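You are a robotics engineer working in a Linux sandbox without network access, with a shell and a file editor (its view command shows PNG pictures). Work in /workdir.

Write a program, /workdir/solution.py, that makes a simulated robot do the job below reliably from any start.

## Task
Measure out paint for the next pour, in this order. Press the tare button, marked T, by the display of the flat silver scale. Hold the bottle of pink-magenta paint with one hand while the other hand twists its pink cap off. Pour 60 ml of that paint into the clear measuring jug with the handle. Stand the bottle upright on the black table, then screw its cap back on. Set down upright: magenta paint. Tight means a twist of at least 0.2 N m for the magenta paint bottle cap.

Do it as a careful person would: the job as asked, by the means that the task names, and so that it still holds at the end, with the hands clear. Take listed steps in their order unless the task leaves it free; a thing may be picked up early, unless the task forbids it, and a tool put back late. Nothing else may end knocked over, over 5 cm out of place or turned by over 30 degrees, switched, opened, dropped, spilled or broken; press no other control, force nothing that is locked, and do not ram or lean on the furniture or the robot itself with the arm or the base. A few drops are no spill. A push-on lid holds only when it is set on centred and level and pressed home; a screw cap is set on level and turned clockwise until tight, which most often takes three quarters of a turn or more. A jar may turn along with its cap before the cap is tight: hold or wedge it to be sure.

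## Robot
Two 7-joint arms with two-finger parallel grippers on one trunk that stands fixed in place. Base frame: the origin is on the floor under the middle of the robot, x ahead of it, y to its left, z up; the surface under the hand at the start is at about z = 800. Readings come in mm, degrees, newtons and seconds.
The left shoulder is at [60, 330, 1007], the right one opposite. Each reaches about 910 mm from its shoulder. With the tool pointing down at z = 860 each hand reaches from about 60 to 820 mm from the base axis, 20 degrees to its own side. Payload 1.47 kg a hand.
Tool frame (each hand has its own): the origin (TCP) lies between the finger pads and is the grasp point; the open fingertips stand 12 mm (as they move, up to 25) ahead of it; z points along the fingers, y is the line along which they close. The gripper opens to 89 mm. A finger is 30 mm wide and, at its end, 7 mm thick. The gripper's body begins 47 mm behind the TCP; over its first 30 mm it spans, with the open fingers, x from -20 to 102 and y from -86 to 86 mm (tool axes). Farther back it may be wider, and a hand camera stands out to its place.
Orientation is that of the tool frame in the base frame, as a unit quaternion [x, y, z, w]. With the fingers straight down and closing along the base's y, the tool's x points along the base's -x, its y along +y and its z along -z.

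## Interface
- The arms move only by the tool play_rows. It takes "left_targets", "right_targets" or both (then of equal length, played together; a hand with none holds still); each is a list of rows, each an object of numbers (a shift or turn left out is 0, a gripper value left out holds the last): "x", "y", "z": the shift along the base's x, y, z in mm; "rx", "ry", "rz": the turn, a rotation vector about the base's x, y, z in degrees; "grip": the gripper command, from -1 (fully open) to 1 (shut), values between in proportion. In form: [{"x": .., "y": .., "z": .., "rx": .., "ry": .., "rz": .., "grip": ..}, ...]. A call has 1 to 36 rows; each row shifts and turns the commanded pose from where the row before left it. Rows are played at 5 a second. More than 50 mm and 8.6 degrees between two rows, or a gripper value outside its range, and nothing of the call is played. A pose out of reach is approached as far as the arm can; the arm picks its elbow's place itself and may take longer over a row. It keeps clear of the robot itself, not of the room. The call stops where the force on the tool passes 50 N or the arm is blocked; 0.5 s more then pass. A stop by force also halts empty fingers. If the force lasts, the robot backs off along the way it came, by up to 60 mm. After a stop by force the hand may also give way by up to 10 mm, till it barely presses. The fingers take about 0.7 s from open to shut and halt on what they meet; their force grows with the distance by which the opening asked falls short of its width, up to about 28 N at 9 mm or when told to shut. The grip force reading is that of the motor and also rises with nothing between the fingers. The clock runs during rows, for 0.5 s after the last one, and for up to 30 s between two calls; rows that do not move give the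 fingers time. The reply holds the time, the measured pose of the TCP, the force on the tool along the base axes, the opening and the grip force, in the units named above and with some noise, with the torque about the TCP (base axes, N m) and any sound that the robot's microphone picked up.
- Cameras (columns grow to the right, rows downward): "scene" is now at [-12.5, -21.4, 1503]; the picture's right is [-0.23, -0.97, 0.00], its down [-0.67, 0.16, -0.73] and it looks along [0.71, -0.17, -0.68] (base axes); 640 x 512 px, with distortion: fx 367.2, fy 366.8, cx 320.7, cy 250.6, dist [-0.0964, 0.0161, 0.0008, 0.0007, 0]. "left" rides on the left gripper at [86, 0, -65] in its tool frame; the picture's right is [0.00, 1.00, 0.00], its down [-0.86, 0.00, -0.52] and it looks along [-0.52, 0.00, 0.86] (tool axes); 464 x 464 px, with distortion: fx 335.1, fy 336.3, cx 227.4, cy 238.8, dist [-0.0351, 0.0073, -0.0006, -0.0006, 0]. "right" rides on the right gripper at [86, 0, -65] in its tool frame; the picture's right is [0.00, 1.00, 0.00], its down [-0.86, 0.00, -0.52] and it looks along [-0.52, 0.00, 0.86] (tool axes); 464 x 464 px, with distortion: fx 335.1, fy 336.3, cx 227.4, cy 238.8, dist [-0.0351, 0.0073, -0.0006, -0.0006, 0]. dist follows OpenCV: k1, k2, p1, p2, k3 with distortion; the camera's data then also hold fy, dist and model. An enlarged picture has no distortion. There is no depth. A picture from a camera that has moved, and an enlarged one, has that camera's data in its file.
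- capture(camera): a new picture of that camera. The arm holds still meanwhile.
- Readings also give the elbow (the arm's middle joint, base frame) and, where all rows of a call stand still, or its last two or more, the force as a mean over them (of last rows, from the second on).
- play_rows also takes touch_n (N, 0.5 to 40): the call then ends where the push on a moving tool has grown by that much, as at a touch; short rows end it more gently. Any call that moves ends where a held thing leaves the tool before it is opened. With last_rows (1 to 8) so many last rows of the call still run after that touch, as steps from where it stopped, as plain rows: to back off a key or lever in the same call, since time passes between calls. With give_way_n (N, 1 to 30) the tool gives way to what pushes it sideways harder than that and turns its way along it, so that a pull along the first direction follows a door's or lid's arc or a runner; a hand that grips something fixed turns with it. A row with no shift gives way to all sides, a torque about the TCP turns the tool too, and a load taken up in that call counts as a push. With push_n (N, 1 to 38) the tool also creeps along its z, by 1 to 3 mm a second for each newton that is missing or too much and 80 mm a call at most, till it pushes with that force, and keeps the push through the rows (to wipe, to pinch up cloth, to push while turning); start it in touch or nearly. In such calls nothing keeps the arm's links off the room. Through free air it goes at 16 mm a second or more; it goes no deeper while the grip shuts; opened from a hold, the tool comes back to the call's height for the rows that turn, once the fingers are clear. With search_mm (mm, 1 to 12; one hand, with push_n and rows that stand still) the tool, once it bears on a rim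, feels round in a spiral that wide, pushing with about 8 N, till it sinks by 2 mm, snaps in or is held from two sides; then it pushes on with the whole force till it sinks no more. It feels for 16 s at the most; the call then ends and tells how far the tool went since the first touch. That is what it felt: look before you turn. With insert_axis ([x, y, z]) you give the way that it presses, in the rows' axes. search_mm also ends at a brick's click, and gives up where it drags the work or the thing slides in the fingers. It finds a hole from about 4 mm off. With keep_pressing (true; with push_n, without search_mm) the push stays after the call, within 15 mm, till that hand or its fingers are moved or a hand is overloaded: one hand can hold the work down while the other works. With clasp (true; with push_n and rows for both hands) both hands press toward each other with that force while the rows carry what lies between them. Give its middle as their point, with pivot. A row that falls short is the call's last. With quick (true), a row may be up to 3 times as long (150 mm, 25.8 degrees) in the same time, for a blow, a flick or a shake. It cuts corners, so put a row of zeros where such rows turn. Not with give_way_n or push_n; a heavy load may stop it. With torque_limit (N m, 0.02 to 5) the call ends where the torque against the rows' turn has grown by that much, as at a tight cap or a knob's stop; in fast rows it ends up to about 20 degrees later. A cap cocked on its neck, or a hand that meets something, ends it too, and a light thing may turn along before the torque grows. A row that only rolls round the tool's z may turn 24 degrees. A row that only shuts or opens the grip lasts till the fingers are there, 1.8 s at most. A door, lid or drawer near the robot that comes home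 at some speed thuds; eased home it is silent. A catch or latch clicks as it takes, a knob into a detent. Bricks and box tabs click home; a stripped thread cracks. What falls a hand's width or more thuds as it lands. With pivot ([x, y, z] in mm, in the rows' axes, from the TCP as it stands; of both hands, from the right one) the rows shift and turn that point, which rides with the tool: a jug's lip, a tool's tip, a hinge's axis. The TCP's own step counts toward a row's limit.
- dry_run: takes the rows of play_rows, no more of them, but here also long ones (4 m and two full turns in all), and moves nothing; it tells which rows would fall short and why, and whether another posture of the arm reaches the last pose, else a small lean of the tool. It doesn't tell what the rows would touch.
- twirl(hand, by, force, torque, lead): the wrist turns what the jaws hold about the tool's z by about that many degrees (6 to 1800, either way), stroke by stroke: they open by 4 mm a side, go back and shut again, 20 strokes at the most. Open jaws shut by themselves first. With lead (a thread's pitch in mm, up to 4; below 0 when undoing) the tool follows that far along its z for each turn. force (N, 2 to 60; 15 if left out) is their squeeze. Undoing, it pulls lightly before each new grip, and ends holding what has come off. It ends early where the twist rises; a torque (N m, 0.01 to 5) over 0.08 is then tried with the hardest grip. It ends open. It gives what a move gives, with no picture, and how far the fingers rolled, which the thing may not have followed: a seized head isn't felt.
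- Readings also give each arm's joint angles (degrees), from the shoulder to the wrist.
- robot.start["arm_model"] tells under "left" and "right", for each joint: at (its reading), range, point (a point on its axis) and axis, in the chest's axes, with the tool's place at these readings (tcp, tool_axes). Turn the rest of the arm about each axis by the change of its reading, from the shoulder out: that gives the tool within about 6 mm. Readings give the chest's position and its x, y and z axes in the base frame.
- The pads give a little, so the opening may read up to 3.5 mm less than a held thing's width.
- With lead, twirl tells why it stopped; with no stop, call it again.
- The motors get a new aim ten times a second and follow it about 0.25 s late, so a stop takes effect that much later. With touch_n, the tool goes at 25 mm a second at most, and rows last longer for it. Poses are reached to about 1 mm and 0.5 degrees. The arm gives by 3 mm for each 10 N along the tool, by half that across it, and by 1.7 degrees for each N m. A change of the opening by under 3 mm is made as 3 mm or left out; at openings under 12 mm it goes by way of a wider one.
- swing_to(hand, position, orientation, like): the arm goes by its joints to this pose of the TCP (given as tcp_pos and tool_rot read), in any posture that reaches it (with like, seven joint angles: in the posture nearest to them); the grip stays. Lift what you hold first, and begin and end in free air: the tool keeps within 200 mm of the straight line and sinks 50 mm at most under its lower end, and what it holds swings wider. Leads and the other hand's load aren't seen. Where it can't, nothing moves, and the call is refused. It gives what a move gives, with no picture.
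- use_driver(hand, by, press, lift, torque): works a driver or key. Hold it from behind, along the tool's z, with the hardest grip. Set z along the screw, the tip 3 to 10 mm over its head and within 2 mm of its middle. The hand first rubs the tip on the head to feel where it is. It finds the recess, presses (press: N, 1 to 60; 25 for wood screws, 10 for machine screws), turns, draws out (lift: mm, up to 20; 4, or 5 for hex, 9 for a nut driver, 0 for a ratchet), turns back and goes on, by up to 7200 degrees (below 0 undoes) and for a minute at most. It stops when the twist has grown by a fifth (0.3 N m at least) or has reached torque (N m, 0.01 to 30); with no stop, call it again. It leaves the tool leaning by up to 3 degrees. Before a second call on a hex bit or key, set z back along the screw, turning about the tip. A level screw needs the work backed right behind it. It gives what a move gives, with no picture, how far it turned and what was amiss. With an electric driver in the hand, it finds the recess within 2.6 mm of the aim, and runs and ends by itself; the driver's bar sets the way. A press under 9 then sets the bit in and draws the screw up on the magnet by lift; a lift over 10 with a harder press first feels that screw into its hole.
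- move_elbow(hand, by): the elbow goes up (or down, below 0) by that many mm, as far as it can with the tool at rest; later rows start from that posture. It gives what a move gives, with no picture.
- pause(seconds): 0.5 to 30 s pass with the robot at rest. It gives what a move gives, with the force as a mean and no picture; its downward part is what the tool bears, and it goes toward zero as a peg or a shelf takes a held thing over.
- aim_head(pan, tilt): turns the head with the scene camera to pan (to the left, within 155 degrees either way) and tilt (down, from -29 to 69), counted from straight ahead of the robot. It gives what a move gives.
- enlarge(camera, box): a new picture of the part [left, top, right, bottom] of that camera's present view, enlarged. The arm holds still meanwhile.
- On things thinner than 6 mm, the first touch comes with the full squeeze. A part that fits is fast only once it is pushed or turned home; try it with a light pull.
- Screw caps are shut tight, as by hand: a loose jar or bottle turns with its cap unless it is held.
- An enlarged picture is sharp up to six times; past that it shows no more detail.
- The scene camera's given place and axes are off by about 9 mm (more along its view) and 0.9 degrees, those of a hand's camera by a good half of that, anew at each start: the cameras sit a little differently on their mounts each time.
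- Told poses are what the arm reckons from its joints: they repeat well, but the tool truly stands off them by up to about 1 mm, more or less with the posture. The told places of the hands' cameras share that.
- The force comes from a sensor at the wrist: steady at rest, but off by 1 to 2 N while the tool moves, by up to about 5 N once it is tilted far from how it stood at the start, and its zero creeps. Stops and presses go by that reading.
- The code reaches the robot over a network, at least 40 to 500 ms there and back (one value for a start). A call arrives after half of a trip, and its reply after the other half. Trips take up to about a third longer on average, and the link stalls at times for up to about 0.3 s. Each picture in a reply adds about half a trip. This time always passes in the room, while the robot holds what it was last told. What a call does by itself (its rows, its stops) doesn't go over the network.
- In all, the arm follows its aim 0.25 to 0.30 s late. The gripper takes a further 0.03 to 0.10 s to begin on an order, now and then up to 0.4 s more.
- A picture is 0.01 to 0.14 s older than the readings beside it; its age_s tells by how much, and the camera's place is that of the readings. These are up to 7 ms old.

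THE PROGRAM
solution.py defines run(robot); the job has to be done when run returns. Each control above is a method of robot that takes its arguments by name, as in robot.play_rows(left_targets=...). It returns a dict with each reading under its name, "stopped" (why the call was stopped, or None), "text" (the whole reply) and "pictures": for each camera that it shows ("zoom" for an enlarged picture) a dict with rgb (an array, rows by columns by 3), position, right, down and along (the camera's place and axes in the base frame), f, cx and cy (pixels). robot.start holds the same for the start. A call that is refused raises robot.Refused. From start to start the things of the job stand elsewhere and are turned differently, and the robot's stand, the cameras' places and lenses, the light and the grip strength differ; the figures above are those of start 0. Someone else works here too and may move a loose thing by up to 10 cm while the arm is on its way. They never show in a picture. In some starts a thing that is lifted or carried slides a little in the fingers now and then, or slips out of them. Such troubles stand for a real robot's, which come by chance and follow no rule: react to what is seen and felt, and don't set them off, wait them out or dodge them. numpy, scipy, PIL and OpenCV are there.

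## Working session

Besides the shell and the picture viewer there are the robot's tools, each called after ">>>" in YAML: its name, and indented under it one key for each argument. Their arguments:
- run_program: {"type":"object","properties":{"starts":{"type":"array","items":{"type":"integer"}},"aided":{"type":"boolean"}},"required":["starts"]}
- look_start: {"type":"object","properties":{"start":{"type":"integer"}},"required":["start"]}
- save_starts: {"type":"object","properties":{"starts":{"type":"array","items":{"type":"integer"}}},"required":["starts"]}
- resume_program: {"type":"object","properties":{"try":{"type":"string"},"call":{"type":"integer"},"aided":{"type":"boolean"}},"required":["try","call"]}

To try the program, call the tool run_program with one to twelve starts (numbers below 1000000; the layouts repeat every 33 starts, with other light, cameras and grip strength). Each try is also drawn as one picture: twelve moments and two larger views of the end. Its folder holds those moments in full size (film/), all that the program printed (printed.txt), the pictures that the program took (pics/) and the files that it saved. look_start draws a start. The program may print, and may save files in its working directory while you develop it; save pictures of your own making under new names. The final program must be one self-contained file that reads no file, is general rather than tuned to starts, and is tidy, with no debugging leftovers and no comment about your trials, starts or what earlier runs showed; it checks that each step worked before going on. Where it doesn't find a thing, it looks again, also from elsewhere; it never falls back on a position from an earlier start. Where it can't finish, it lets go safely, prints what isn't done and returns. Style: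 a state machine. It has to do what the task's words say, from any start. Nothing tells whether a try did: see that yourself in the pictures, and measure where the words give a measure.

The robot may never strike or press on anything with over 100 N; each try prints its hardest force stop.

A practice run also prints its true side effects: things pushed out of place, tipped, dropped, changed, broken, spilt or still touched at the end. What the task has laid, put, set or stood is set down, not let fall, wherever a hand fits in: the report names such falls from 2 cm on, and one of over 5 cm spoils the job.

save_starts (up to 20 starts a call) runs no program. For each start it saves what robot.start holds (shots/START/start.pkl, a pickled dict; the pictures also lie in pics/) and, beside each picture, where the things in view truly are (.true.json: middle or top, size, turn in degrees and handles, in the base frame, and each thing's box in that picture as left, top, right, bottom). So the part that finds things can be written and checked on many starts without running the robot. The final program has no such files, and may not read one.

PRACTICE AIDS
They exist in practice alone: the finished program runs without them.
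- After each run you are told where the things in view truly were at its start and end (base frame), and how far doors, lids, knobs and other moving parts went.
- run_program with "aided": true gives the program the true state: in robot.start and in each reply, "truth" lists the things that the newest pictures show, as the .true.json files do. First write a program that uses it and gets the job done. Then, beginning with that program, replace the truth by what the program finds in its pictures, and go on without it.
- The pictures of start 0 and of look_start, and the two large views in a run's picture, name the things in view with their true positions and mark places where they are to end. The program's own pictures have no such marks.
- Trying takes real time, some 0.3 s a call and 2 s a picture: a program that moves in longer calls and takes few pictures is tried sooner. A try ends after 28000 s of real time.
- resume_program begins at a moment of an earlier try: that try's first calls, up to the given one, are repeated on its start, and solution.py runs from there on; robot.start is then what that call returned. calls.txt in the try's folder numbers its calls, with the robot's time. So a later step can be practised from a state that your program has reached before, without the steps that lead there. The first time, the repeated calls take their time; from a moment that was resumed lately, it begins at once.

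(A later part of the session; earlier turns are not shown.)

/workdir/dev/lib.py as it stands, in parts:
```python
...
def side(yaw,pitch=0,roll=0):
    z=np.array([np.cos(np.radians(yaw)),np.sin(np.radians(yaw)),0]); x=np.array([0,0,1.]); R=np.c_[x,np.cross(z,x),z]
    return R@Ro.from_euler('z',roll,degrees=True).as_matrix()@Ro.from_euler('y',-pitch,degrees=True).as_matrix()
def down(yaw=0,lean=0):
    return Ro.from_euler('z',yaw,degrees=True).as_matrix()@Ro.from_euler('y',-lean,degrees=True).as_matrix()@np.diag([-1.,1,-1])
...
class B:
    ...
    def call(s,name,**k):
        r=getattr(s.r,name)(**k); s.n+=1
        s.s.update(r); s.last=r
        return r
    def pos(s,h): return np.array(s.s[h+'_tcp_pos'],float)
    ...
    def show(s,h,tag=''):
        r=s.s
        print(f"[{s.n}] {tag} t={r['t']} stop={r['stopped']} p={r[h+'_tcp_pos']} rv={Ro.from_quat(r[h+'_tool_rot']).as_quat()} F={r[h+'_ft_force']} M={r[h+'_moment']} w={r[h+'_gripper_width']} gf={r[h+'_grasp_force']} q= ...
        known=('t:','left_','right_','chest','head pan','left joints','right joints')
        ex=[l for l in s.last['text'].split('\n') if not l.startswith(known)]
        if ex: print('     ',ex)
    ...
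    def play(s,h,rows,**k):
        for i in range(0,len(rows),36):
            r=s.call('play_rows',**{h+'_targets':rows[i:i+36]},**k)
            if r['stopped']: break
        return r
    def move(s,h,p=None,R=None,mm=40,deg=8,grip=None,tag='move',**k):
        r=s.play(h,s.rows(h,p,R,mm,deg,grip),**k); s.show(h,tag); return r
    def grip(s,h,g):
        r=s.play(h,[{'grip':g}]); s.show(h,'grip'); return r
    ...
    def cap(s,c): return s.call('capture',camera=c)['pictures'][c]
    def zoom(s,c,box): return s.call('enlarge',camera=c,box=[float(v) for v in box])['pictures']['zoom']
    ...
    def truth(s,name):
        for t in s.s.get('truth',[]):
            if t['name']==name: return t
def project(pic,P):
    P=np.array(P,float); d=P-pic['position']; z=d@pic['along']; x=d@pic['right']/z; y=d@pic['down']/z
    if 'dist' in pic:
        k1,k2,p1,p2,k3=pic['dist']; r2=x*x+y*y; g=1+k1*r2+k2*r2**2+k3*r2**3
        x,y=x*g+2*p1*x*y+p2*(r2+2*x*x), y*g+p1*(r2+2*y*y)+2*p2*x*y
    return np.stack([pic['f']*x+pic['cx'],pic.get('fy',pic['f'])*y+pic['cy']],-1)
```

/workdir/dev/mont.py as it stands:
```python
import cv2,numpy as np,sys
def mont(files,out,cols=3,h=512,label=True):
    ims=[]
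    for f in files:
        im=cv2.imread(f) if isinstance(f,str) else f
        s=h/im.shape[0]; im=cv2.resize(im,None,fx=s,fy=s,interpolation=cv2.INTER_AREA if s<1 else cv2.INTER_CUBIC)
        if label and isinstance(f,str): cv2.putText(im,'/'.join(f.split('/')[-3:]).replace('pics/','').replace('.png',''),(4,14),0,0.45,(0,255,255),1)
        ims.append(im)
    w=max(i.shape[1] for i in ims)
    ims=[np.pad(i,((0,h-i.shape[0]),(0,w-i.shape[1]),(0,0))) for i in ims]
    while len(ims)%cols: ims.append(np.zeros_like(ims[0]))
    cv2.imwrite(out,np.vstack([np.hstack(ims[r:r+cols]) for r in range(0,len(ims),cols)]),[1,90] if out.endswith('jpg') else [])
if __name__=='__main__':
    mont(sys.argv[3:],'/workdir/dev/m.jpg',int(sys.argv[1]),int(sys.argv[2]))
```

```bash
cd /workdir; head -22 runs/006_start0/printed.txt; ls runs/006_start0/pics/*.png | wc -l; python3 dev/mont.py 5 380 $(ls runs/006_start0/pics/*.png | grep -v 000_)
```

```text
[1] move t=2.0 stop=None p=[329.2, 301.0, 1199.6] rv=[ 0.  1. -0.  0.] F=[0.0, -0.3, 0.0] M=[0.05, 0.0, 0.01] w=88.8 gf=0.0 q=[28.8, -34.3, -12.7, 107.5, -7.3, 106.0, -163.7] el=[-42.1, 398.9, 1278.2]
[2] move t=4.5 stop=None p=[353.9, -492.0, 1062.6] rv=[-0.08  0.99  0.01  0.1 ] F=[0.4, 0.3, 0.2] M=[-0.05, 0.06, -0.03] w=88.8 gf=0.2 q=[61.4, -81.6, -43.5, 129.7, -52.9, 105.7, -166.1] el=[-44.0, -596.9, 1088.0]
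[4] move t=6.2 stop=None p=[387.3, -486.3, 906.9] rv=[-0.09  0.99  0.    0.1 ] F=[0.1, -0.2, -0.2] M=[0.03, 0.02, 0.01] w=88.8 gf=0.0 q=[58.4, -91.7, -65.6, 145.7, -74.0, 93.6, -164.5] el=[-52.9, -604.8, 1019.9]
[6] grip t=8.0 stop=None p=[387.3, -486.3, 906.9] rv=[-0.09  0.99  0.01  0.1 ] F=[0.1, -0.1, -0.1] M=[0.02, 0.02, 0.01] w=0.0 gf=22.6 q=[58.4, -91.7, -65.6, 145.8, -74.1, 93.5, -164.5] el=[-52.9, -604.8, 1019.9]
[8] move t=9.4 stop=None p=[399.9, -484.1, 859.3] rv=[-0.08  0.99  0.01  0.1 ] F=[0.1, -0.2, 0.0] M=[0.03, 0.0, 0.0] w=0.0 gf=22.5 q=[58.5, -93.4, -74.4, 147.2, -82.0, 89.6, -163.7] el=[-49.9, -606.9, 1003.9]
[10] press t=12.4 stop=stopped in row 9 (right hand): the force on the tool changed by as much as was asked; the commanded pose now lies on the row's line, as far along as the tool got p=[399.9, -484.4, 846.5] rv=[-0.08  0.99  0.01  0.11] F=[-0.2, -0.2, 3.0] M=[0.0, 0.09, -0.01] w=0.0 gf=22.0 q=[57.8, -93.5, -76.9, 147.9, -84.0, 88.2, -163.9] el=[-53.0, -605.0, 1001.1]
      ['heard: click', "stopped in row 9 (right hand): the force on the tool changed by as much as was asked; the commanded pose now lies on the row's line, as far along as the tool got"]
[14] move t=15.2 stop=None p=[353.9, -491.7, 1061.9] rv=[-0.08  0.99  0.01  0.11] F=[0.3, -0.1, 0.2] M=[0.03, 0.05, 0.0] w=0.0 gf=22.3 q=[60.9, -81.6, -43.5, 130.2, -52.9, 105.1, -166.2] el=[-47.0, -596.0, 1088.0]
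[17] move t=18.7 stop=None p=[563.2, -130.3, 1078.9] rv=[-0.  1.  0. -0.] F=[-0.1, 0.3, -0.1] M=[-0.04, -0.01, 0.01] w=88.8 gf=0.0 q=[145.6, -37.9, -95.0, 79.8, -37.6, 95.1, -134.7] el=[240.9, -389.8, 1235.0]
[19] move t=20.0 stop=None p=[562.4, -129.5, 1000.4] rv=[-0.  1. -0.  0.] F=[0.0, 0.2, 0.1] M=[-0.04, 0.0, 0.0] w=88.8 gf=0.0 q=[140.9, -41.3, -95.3, 93.0, -41.5, 84.3, -131.3] el=[246.1, -414.0, 1223.9]
[21] move t=21.7 stop=None p=[563.2, -130.5, 948.8] rv=[ 0.  1. -0.  0.] F=[0.0, 0.1, -0.1] M=[-0.02, 0.0, 0.01] w=88.8 gf=0.0 q=[140.6, -43.2, -98.8, 98.9, -43.9, 77.6, -129.4] el=[251.8, -421.0, 1214.9]
[23] grip t=23.9 stop=None p=[563.4, -130.5, 949.3] rv=[ 0.  1. -0.  0.] F=[0.3, 0.6, 0.2] M=[-0.08, 0.02, 0.0] w=38.0 gf=27.8 q=[140.6, -43.1, -98.7, 98.9, -44.0, 77.7, -129.4] el=[251.8, -421.0, 1214.9]
[27] move t=25.7 stop=None p=[563.0, -129.9, 960.6] rv=[-0.  1.  0. -0.] F=[-0.1, 0.2, -2.3] M=[-0.04, -0.01, 0.01] w=38.0 gf=28.1 q=[140.4, -43.0, -97.8, 97.5, -43.0, 79.1, -130.5] el=[250.9, -421.0, 1216.1]
[0.07, 0.17, -2.07]
[29] move t=30.1 stop=None p=[368.6, 25.0, 961.0] rv=[ 0.  1. -0.  0.] F=[0.3, -0.5, -2.0] M=[0.07, 0.01, 0.01] w=38.0 gf=28.0 q=[147.2, -32.6, -85.2, 115.2, -34.6, 71.7, -104.8] el=[218.0, -369.9, 1256.0]
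[30] set t=32.4 stop=stopped in row 8 (right hand): the force on the tool changed by as much as was asked; the commanded pose now lies on the row's line, as far along as the tool got p=[368.0, 25.0, 949.5] rv=[ 0.  1. -0.  0.] F=[0.2, 0.3, -1.8] M=[-0.05, 0.03, 0.01] w=38.0 gf=27.8 q=[147.8, -32.9, -86.5, 116.4, -35.3, 70.1, -104.4] el=[219.8, -368.8, 1255.0]
      ["stopped in row 8 (right hand): the force on the tool changed by as much as was asked; the commanded pose now lies on the row's line, as far along as the tool got"]
[31] grip t=33.8 stop=None p=[368.3, 25.3, 949.0] rv=[ 0.  1. -0.  0.] F=[0.0, -0.2, 0.3] M=[0.03, 0.0, 0.01] w=88.5 gf=0.0 q=[147.8, -32.8, -86.6, 116.5, -35.5, 69.8, -104.3] el=[219.8, -368.8, 1255.0]
[33] move t=35.5 stop=None p=[367.9, 23.8, 1080.5] rv=[ 0.  1. -0.  0.] F=[0.4, -0.4, 0.0] M=[0.04, 0.03, 0.0] w=88.5 gf=0.1 q=[145.2, -28.3, -77.1, 99.1, -27.8, 88.1, -109.1] el=[195.1, -361.2, 1270.1]
[35] swing t=39.2 stop=None p=[377.1, -24.5, 1040.0] rv=[-0.45 -0.54 -0.45  0.54] F=[1.0, 0.8, -1.3] M=[0.18, 0.06, 0.18] w=88.5 gf=0.0 q=[16.5, -4.3, -6.5, 142.9, 89.7, 89.6, -138.6] el=[90.9, -326.9, 1303.0]
[38] move t=40.9 stop=None p=[376.2, -24.0, 940.1] rv=[ 0.45  0.54  0.45 -0.54] F=[1.5, 0.4, -1.2] M=[0.17, 0.07, 0.25] w=88.5 gf=0.2 q=[15.9, 12.1, -6.1, 142.1, 90.5, 91.3, -154.2] el=[170.0, -304.0, 1282.2]
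[40] move t=42.8 stop=None p=[377.0, -24.0, 858.2] rv=[-0.46 -0.54 -0.46  0.54] F=[1.1, 0.5, -1.3] M=[0.18, 0.06, 0.19] w=88.5 gf=0.0 q=[15.0, 27.8, -5.2, 137.4, 91.0, 92.3, -165.0] el=[238.1, -287.1, 1241.9]
31
```

View /workdir/dev/m.jpg

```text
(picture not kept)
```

```bash
cd /workdir; cat > dev/e3.py <<'E'
def run(robot):
    b=B(robot); b.last=robot.start
    p=b.pos('left')
    b.move('left',[368,25,949],down(-80))
    b.cap('right')
    b.grip('left',1); b.cap('right'); b.cap('left')
    r=b.call('twirl',hand='left',by=-720,lead=-3,force=30); b.show('left','twirl'); print(r['text'])
    b.cap('right'); b.cap('left'); b.cap('scene')
    print(b.truth('magenta paint bottle cap'),b.truth('magenta paint bottle'))
    b.play('left',[{'z':2}]*10,touch_n=5); b.show('left','up')
    b.cap('right'); b.cap('left'); b.cap('scene')
    print(b.truth('magenta paint bottle cap'),b.truth('magenta paint bottle'))
E
cat dev/lib.py dev/e3.py > solution.py
```

```text
(no output)
```

>>> resume_program:
  try: "006_start0"
  call: 52
  aided: true

```text
start 0: the program ran to its end; ended at 84 s after 13 calls; force stops 0; side effects: bottle magenta is still touched; bottle magenta/cap is still touched; picture: runs/007_start0/film.png
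truly, at the start (base frame, mm): scale tare button middle [394.0, -485.0, 819.0], slid to -0.0 (shut 0.0, open 2.0); magenta paint bottle middle [563.0, -130.0, 867.0], turned 144.0 degrees; measuring jug middle [498.0, -445.0, 890.0], turned -90.0 degrees; painting table middle [700.0, 400.0, 400.0], turned -90.0 degrees; aqua stirring stick middle [541.0, 62.0, 853.0], turned -107.0 degrees; magenta paint bottle cap middle [563.0, -130.0, 931.0], turned 144.0 degrees; aqua paint cup middle [545.0, 73.0, 840.0], turned -90.0 degrees; blue stirring stick middle [629.0, 117.0, 856.0], turned -35.0 degrees; blue paint cup middle [612.0, 124.0, 840.0], turned -90.0 degrees; painting spatula middle [581.0, 222.0, 810.0], turned -169.0 degrees; teal stirring stick middle [695.0, 73.0, 853.0], turned -77.0 degrees
truly, at the end (base frame, mm): scale tare button middle [394.0, -485.0, 819.0], slid to -0.0 (shut 0.0, open 2.0); magenta paint bottle middle [368.0, 25.0, 868.0], turned 145.0 degrees; measuring jug middle [498.0, -445.0, 890.0], turned -90.0 degrees; painting table middle [700.0, 400.0, 400.0], turned -90.0 degrees; magenta paint bottle cap middle [367.0, 25.0, 959.0], turned 97.0 degrees; painting spatula middle [581.0, 222.0, 810.0], turned -169.0 degrees; blue paint cup middle [612.0, 124.0, 840.0], turned -90.0 degrees; plastic paint spreader middle [670.0, -130.0, 804.0], turned -20.0 degrees
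truly, parts that move: scale tare button slides from 0 (shut) to 2 (open) mm: -0 at the start, -0 to 0.9 on the way, -0 at the end; torch gas knob turns from 0 (shut) to 90 (open) degrees: 0 at the start, 0 to 0 on the way, 0 at the end; torch igniter slides from 0 (shut) to 5 (open) mm: -0 at the start, -0 to -0 on the way, -0 at the end
[1] move t=58.8 stop=None p=[367.7, 24.7, 949.4] rv=[0.64 0.77 0.   0.  ] F=[-0.1, -0.1, -0.3] M=[0.0, 0.02, 0.02] w=60.0 gf=0.1 q=[142.3, -60.5, -72.6, 121.5, -56.4, 88.0, -172.3] el=[286.0, 442.1, 1165.1]
[3] grip t=60.9 stop=None p=[367.7, 24.6, 949.3] rv=[0.64 0.77 0.   0.  ] F=[-0.7, 0.2, -0.3] M=[0.01, 0.11, 0.02] w=37.5 gf=27.8 q=[142.4, -60.5, -72.7, 121.4, -56.3, 88.0, -172.3] el=[286.0, 441.1, 1165.2]
[6] twirl t=79.6 stop=it has come off its thread and is still held p=[366.4, 24.3, 958.0] rv=[0.9  0.43 0.   0.  ] F=[0.0, 0.1, -0.3] M=[-0.03, 0.02, 0.0] w=37.5 gf=27.7 q=[89.9, -8.8, -43.1, 125.5, -7.1, 61.1, 101.2] el=[96.1, 337.0, 1302.2]
      ['fingers rolled: -311.0', 'strokes: 3', 'stopped: it has come off its thread and is still held']
t: 79.6
left_tcp_pos: [366.4, 24.3, 958.0]
left_tool_rot: [0.904, 0.426, 0.002, 0.0]
left_ft_force: [0.0, 0.1, -0.3]
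left_moment: [-0.03, 0.02, 0.0]
left_gripper_width: 37.5
left_grasp_force: 27.7
left_joint angles: [89.9, -8.8, -43.1, 125.5, -7.1, 61.1, 101.2]
left_elbow: [96.1, 337.0, 1302.2]
right_tcp_pos: [368.2, 23.2, 858.0]
right_tool_rot: [0.454, 0.542, 0.454, -0.542]
right_ft_force: [0.8, 0.5, -0.5]
right_moment: [0.14, 0.04, 0.23]
right_gripper_width: 51.5
right_grasp_force: 27.4
right_joint angles: [18.8, 27.8, -0.9, 136.9, 97.8, 88.3, -164.8]
right_elbow: [234.0, -272.1, 1242.0]
chest position: [-0.2, -0.0, 1007.0]
chest axes: [[1.0, 0.0, 0.0], [0.0, 1.0, 0.0], [0.0, 0.0, 1.0]]
head pan, tilt: [-13.4, 43.1]
fingers rolled: -311.0
strokes: 3
stopped: it has come off its thread and is still held
{'name': 'magenta paint bottle cap', 'centre': [367.0, 25.0, 940.0], 'size': [38.0, 38.0, 15.0], 'yaw': 97.0, 'tilt': 0, 'foot_top_z': [932.0, 947.0]} {'name': 'magenta paint bottle', 'centre': [368.0, 25.0, 868.0], 'size': [56.0, 56.0, 135.0], 'yaw': 145.0, 'tilt': 0, 'foot_top_z': [800.0, 935.0]}
[10] up t=83.3 stop=None p=[366.6, 24.2, 978.0] rv=[0.9  0.43 0.   0.  ] F=[0.3, 0.0, -0.5] M=[-0.01, 0.05, 0.0] w=37.5 gf=28.2 q=[89.5, -10.1, -42.0, 123.1, -7.7, 64.5, 101.7] el=[95.0, 343.1, 1302.1]
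{'name': 'magenta paint bottle cap', 'centre': [367.0, 25.0, 959.0], 'size': [38.0, 38.0, 15.0], 'yaw': 97.0, 'tilt': 0, 'foot_top_z': [952.0, 967.0]} {'name': 'magenta paint bottle', 'centre': [368.0, 25.0, 868.0], 'size': [56.0, 56.0, 135.0], 'yaw': 145.0, 'tilt': 0, 'foot_top_z': [800.0, 935.0]}
```

```bash
cd /workdir; python3 dev/mont.py 4 464 $(ls runs/007_start0/pics/*.png | tail -9)
```

```text
(no output)
```

View /workdir/dev/m.jpg

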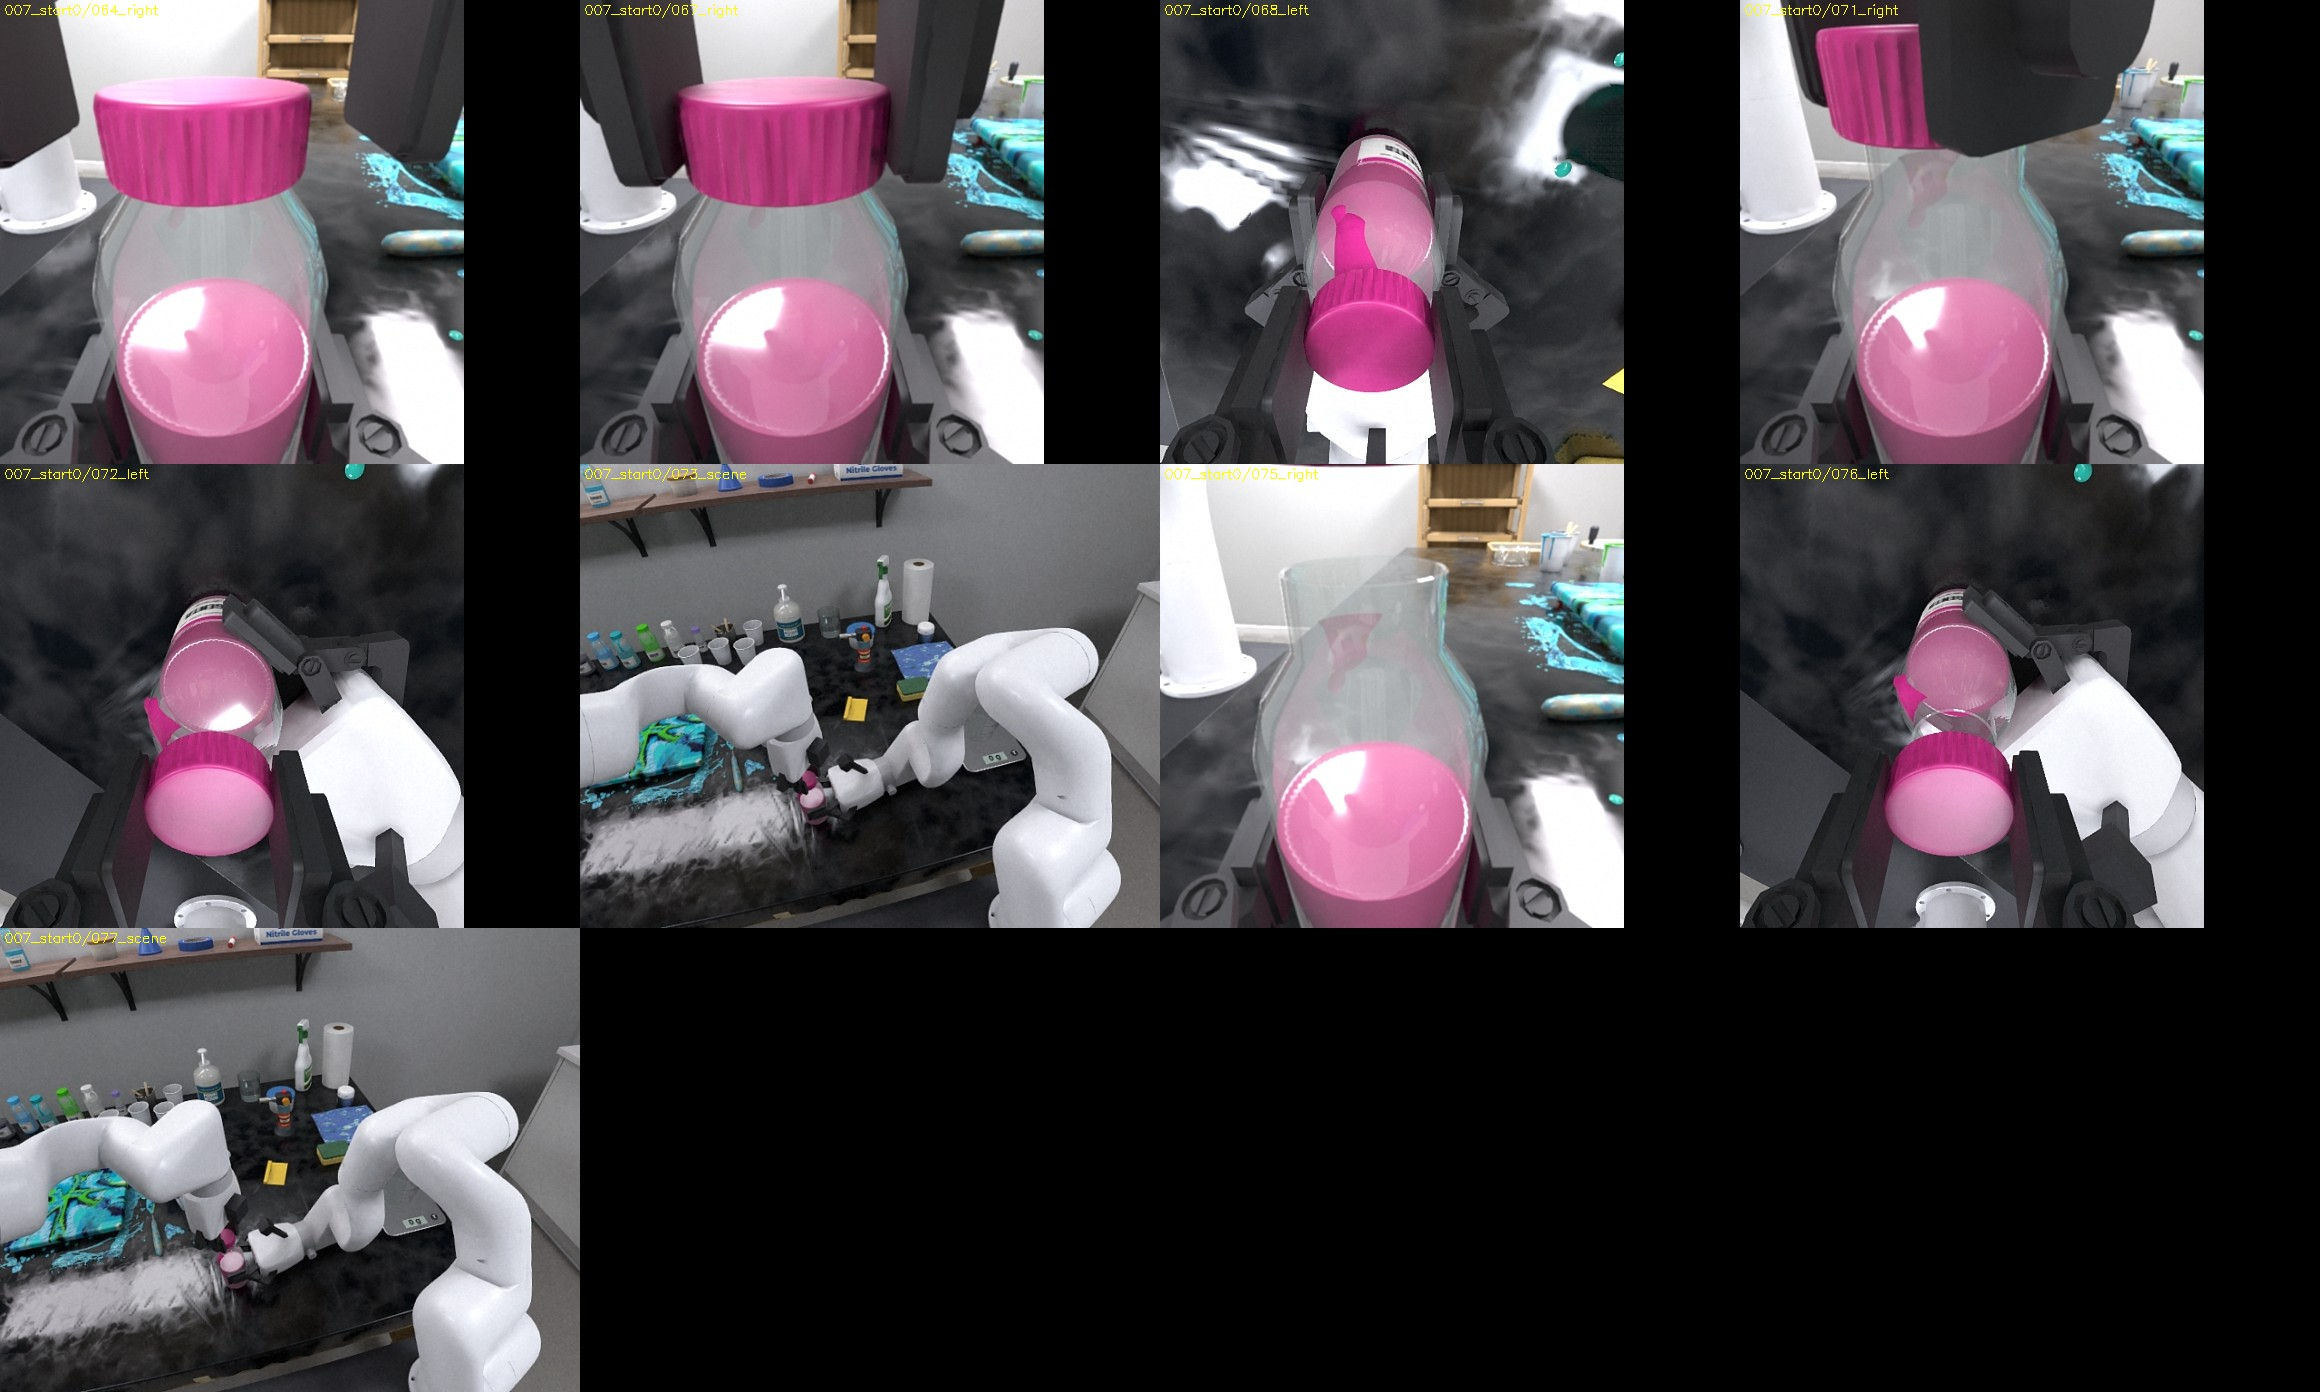

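```bash
cd /workdir; cat > dev/e4.py <<'E'
def run(robot):
    b=B(robot); b.last=robot.start
    b.move('left',b.pos('left')+[0,0,30]); b.move('left',b.pos('left')+[0,170,0])
    J=np.array([498,-445,963.]); LIP=np.array([77,15,2.]); yaw=95
    def pose(th):
        R=side(yaw,0,th); h=np.interp(th,[0,30,45,60,70,80,90,120],[155,135,100,72,62,54,45,40])
        lip=J+[-10,0,h]
        return lip-R@LIP,R
    b.move('right',b.pos('right')+[0,0,15],mm=8); b.call('pause',seconds=1); print(b.s['right_mean force']); b.cap('right')
    p,R=pose(0)
    b.move('right',[368,23,p[2]],R,mm=25); b.cap('right')
    b.move('right',[400,-560,p[2]],R,mm=30); b.cap('right')
    b.move('right',p,R,mm=30); b.cap('right'); b.cap('scene')
    pic=b.last['pictures']['scene']; u,v=project(pic,[394,-445,819]); box=[u-50,v-50,u+50,v+30]
    for th in (15,30,45,55):
        b.move('right',*pose(th),mm=15,deg=4)
    b.cap('right'); b.cap('scene')
    for th in range(58,100,3):
        b.move('right',*pose(th),mm=15,deg=3,tag=f'th {th}')
        b.zoom('scene',box); print('  t',b.s['t'])
        b.call('pause',seconds=2)
        b.zoom('scene',box); print('  t',b.s['t'],b.s['right_mean force'])
        b.cap('right')
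    b.cap('scene')
E
cat dev/lib.py dev/e4.py > solution.py; tail -2 runs/007_start0/calls.txt
```

```text
64 83.7 s capture
65 83.9 s capture
```

>>> resume_program:
  try: "007_start0"
  call: 65
  aided: true

```text
start 0: the program ran to its end; ended at 167 s after 89 calls; force stops 0; side effects: bottle magenta tipped; bottle magenta is still touched; bottle magenta/cap is still touched; picture: runs/008_start0/film.png
truly, at the start (base frame, mm): scale tare button middle [394.0, -485.0, 819.0], slid to -0.0 (shut 0.0, open 2.0); magenta paint bottle middle [563.0, -130.0, 867.0], turned 144.0 degrees; measuring jug middle [498.0, -445.0, 890.0], turned -90.0 degrees; painting table middle [700.0, 400.0, 400.0], turned -90.0 degrees; aqua stirring stick middle [541.0, 62.0, 853.0], turned -107.0 degrees; magenta paint bottle cap middle [563.0, -130.0, 931.0], turned 144.0 degrees; aqua paint cup middle [545.0, 73.0, 840.0], turned -90.0 degrees; blue stirring stick middle [629.0, 117.0, 856.0], turned -35.0 degrees; blue paint cup middle [612.0, 124.0, 840.0], turned -90.0 degrees; painting spatula middle [581.0, 222.0, 810.0], turned -169.0 degrees; teal stirring stick middle [695.0, 73.0, 853.0], turned -77.0 degrees
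truly, at the end (base frame, mm): scale tare button middle [394.0, -485.0, 819.0], slid to -0.0 (shut 0.0, open 2.0); magenta paint bottle middle [422.0, -450.0, 1030.0], turned 88.0 degrees; measuring jug middle [498.0, -445.0, 890.0], turned -90.0 degrees; painting table middle [700.0, 400.0, 400.0], turned -90.0 degrees; magenta paint bottle cap middle [367.0, 195.0, 989.0], turned 97.0 degrees; scale middle [480.0, -430.0, 809.0], turned -90.0 degrees; painting spatula middle [581.0, 222.0, 810.0], turned -169.0 degrees; aqua stirring stick middle [541.0, 62.0, 853.0], turned -107.0 degrees; aqua paint cup middle [545.0, 73.0, 840.0], turned -90.0 degrees; blue paint cup middle [612.0, 124.0, 840.0], turned -90.0 degrees; blue stirring stick middle [629.0, 117.0, 856.0], turned -35.0 degrees; pale blue stirring stick middle [689.0, 167.0, 853.0], turned -66.0 degrees; pale blue paint cup middle [684.0, 177.0, 840.0], turned -90.0 degrees; sponge middle [696.0, -320.0, 816.0]; teal stirring stick middle [695.0, 73.0, 853.0], turned -77.0 degrees; teal paint cup middle [693.0, 84.0, 840.0], turned -90.0 degrees
truly, parts that move: scale tare button slides from 0 (shut) to 2 (open) mm: -0 at the start, -0 to -0 on the way, -0 at the end
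9, 1012.5] rv=[-0.69 -0.15 -0.09  0.7 ] F=[1.5, 0.4, -3.1] M=[0.15, 0.02, 0.24] w=51.5 gf=27.6 q=[-15.7, 36.0, -41.4, 99.5, 56.8, 141.9, -86.7] el=[246.9, -419.1, 1221.0]
  t 124.0
  t 126.9 [1.51, 0.49, -3.09]
[44] th 73 t=128.5 stop=None p=[410.0, -454.3, 1014.3] rv=[-0.69 -0.13 -0.07  0.7 ] F=[1.1, 0.2, -3.5] M=[0.19, 0.02, 0.19] w=51.5 gf=27.2 q=[-15.4, 36.0, -41.8, 99.2, 56.8, 142.2, -83.7] el=[247.1, -417.9, 1220.9]
  t 128.5
  t 131.4 [1.2, 0.66, -3.32]
[49] th 76 t=132.7 stop=None p=[410.6, -453.5, 1016.2] rv=[-0.7  -0.12 -0.06  0.71] F=[1.3, 0.5, -3.1] M=[0.16, 0.03, 0.21] w=51.5 gf=27.7 q=[-13.9, 36.7, -43.9, 99.1, 57.4, 143.2, -81.4] el=[251.1, -414.9, 1218.9]
  t 132.7
  t 135.6 [1.17, 0.41, -3.2]
[54] th 79 t=137.3 stop=None p=[410.2, -454.8, 1018.0] rv=[-0.7  -0.1  -0.03  0.71] F=[1.6, 0.5, -3.0] M=[0.16, 0.04, 0.26] w=51.5 gf=27.2 q=[-13.8, 37.0, -44.2, 98.5, 57.3, 143.9, -78.2] el=[252.0, -415.0, 1218.0]
  t 137.3
  t 140.1 [1.55, 0.4, -3.04]
[59] th 82 t=141.6 stop=None p=[410.5, -453.3, 1019.6] rv=[-0.7  -0.08 -0.02  0.71] F=[1.2, 0.6, -3.0] M=[0.14, 0.03, 0.19] w=51.5 gf=27.5 q=[-13.3, 36.7, -44.7, 99.1, 57.8, 144.0, -74.9] el=[251.2, -413.1, 1219.1]
  t 141.6
  t 144.4 [1.34, 0.53, -2.96]
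[64] th 85 t=145.8 stop=None p=[410.3, -454.2, 1020.5] rv=[ 0.71  0.06 -0.   -0.71] F=[1.5, 0.4, -2.9] M=[0.16, 0.04, 0.23] w=51.5 gf=27.3 q=[-13.0, 36.9, -45.1, 98.5, 57.4, 144.1, -72.3] el=[251.8, -411.8, 1219.1]
  t 145.8
  t 148.7 [1.43, 0.46, -2.88]
[69] th 88 t=150.1 stop=None p=[410.6, -453.1, 1022.4] rv=[-0.7  -0.04  0.02  0.71] F=[1.2, 0.5, -2.7] M=[0.15, 0.05, 0.2] w=51.5 gf=27.4 q=[-12.6, 36.7, -45.7, 99.0, 58.1, 144.3, -69.1] el=[250.9, -411.0, 1220.2]
  t 150.1
  t 153.0 [1.29, 0.43, -2.66]
[74] th 91 t=154.5 stop=None p=[411.7, -453.6, 1024.2] rv=[ 0.71  0.02 -0.04 -0.71] F=[1.4, 0.3, -2.4] M=[0.14, 0.05, 0.22] w=51.5 gf=27.6 q=[-12.3, 36.8, -46.2, 98.7, 58.4, 144.6, -65.7] el=[251.9, -410.1, 1220.0]
  t 154.5
  t 157.4 [1.32, 0.39, -2.23]
[79] th 94 t=159.0 stop=None p=[413.3, -453.7, 1027.8] rv=[ 0.71  0.01 -0.06 -0.7 ] F=[1.5, 0.6, -2.1] M=[0.14, 0.06, 0.23] w=51.5 gf=27.3 q=[-12.1, 37.0, -46.4, 97.9, 58.7, 145.4, -62.1] el=[253.0, -409.8, 1219.1]
  t 159.0
  t 161.9 [1.4, 0.39, -1.92]
[84] th 97 t=163.5 stop=None p=[413.2, -453.0, 1031.0] rv=[ 0.71 -0.01 -0.07 -0.7 ] F=[0.8, 0.5, -2.3] M=[0.2, 0.05, 0.15] w=51.5 gf=26.9 q=[-11.5, 36.5, -47.2, 98.4, 59.0, 145.3, -59.0] el=[251.0, -407.8, 1221.0]
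  t 163.5
  t 166.4 [1.38, 0.42, -1.98]
```

```bash
cd /workdir; head -22 runs/008_start0/printed.txt; python3 dev/mont.py 7 220 $(ls runs/008_start0/pics/*zoom.png | tail -28); cp dev/m.jpg dev/m2.jpg;  python3 dev/mont.py 5 380 $(ls runs/008_start0/pics/*right.png | tail -19| sed -n '1p;3p;4p;5p;9p;11p;12p;13p;14p;15p;16p;17p;19p') $(ls runs/008_start0/pics/*scene.png | tail -2)
```

```text
[1] move t=84.9 stop=None p=[366.6, 24.6, 1007.9] rv=[ 0.9   0.43  0.   -0.  ] F=[0.0, -0.3, -0.3] M=[0.03, 0.02, 0.01] w=37.5 gf=27.9 q=[88.8, -11.4, -40.6, 119.2, -8.1, 69.6, 102.1] el=[94.0, 349.1, 1302.1]
[2] move t=86.6 stop=None p=[366.1, 195.1, 1007.3] rv=[0.9  0.43 0.   0.  ] F=[0.2, 0.3, -0.5] M=[-0.05, 0.05, 0.02] w=37.5 gf=27.1 q=[75.3, -39.0, -40.4, 135.4, -24.9, 77.4, 98.1] el=[53.9, 487.0, 1259.8]
[3] move t=87.7 stop=None p=[367.8, 22.8, 872.7] rv=[ 0.45  0.54  0.45 -0.54] F=[1.4, 0.4, -3.3] M=[0.18, 0.08, 0.23] w=51.5 gf=26.9 q=[18.7, 24.9, -0.8, 138.0, 97.7, 87.9, -163.0] el=[222.0, -276.0, 1251.1]
[1.43, 0.47, -3.3]
[6] move t=91.7 stop=None p=[367.6, 23.1, 1040.6] rv=[-0.48 -0.52 -0.48  0.52] F=[1.3, 0.7, -3.4] M=[0.21, 0.03, 0.21] w=51.5 gf=27.4 q=[19.2, -7.5, 1.0, 146.2, 101.6, 80.1, -139.5] el=[73.1, -324.9, 1304.0]
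[8] move t=96.7 stop=None p=[399.9, -560.9, 1040.8] rv=[-0.48 -0.52 -0.48  0.52] F=[1.7, 0.6, -3.2] M=[0.16, 0.04, 0.27] w=51.5 gf=27.4 q=[-38.4, 45.8, -29.4, 73.7, 57.3, 151.9, -148.6] el=[233.9, -500.0, 1177.9]
[10] move t=98.6 stop=None p=[473.4, -448.0, 1040.6] rv=[-0.48 -0.52 -0.48  0.52] F=[1.4, 0.3, -2.9] M=[0.12, 0.04, 0.25] w=51.5 gf=27.4 q=[-23.1, 36.3, -28.3, 89.9, 65.6, 138.7, -141.7] el=[244.2, -434.9, 1216.0]
[13] move t=100.5 stop=None p=[453.6, -449.7, 1038.0] rv=[-0.54 -0.46 -0.41  0.58] F=[1.4, 0.5, -2.9] M=[0.13, 0.04, 0.22] w=51.5 gf=27.3 q=[-20.9, 35.4, -32.2, 92.7, 63.0, 140.2, -130.7] el=[241.8, -429.0, 1219.9]
[14] move t=102.0 stop=None p=[437.2, -451.9, 1038.6] rv=[-0.6  -0.38 -0.33  0.63] F=[1.3, 0.3, -3.1] M=[0.15, 0.04, 0.21] w=51.5 gf=27.5 q=[-20.0, 34.1, -34.4, 95.1, 60.8, 141.0, -117.9] el=[238.0, -426.1, 1225.0]
[15] move t=103.5 stop=None p=[422.9, -452.8, 1018.6] rv=[-0.64 -0.3  -0.24  0.66] F=[1.0, 0.3, -3.1] M=[0.17, 0.04, 0.17] w=51.5 gf=27.0 q=[-17.8, 35.5, -37.9, 97.7, 58.4, 141.0, -108.6] el=[244.1, -423.1, 1221.0]
[16] move t=104.8 stop=None p=[416.7, -453.0, 1012.5] rv=[-0.67 -0.24 -0.18  0.68] F=[1.4, 0.5, -3.1] M=[0.14, 0.03, 0.23] w=51.5 gf=27.5 q=[-16.8, 35.8, -39.3, 98.7, 57.3, 141.0, -100.0] el=[245.9, -420.8, 1220.9]
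[19] th 58 t=106.3 stop=None p=[415.8, -453.8, 1011.1] rv=[-0.67 -0.23 -0.17  0.69] F=[1.4, 0.5, -3.1] M=[0.16, 0.02, 0.23] w=51.5 gf=27.7 q=[-17.0, 36.4, -39.3, 98.2, 57.1, 141.5, -98.2] el=[248.1, -422.0, 1218.9]
  t 106.3
  t 109.2 [1.39, 0.58, -3.15]
[24] th 61 t=110.8 stop=None p=[413.5, -453.3, 1010.2] rv=[-0.68 -0.21 -0.15  0.69] F=[1.5, 0.5, -3.1] M=[0.17, 0.03, 0.24] w=51.5 gf=27.1 q=[-16.4, 36.0, -40.1, 99.2, 56.9, 141.1, -95.3] el=[246.9, -420.0, 1220.1]
  t 110.8
  t 113.7 [1.46, 0.49, -3.18]
[29] th 64 t=115.3 stop=None p=[412.7, -452.8, 1010.0] rv=[-0.68 -0.19 -0.13  0.7 ] F=[1.3, 0.5, -3.5] M=[0.21, 0.03, 0.2] w=51.5 gf=27.0 q=[-16.3, 36.4, -40.2, 98.9, 56.7, 141.7, -92.6] el=[248.0, -420.1, 1219.1]
  t 115.3
  t 118.2 [1.58, 0.33, -3.24]
[34] th 67 t=119.6 stop=None p=[412.4, -453.4, 1012.3] rv=[-0.69 -0.17 -0.11  0.7 ] F=[1.3, 0.6, -3.1] M=[0.17, 0.03, 0.22] w=51.5 gf=27.0 q=[-15.8, 36.1, -40.9, 98.8, 56.7, 141.6, -89.6] el=[248.0, -419.1, 1220.0]
  t 119.6
```

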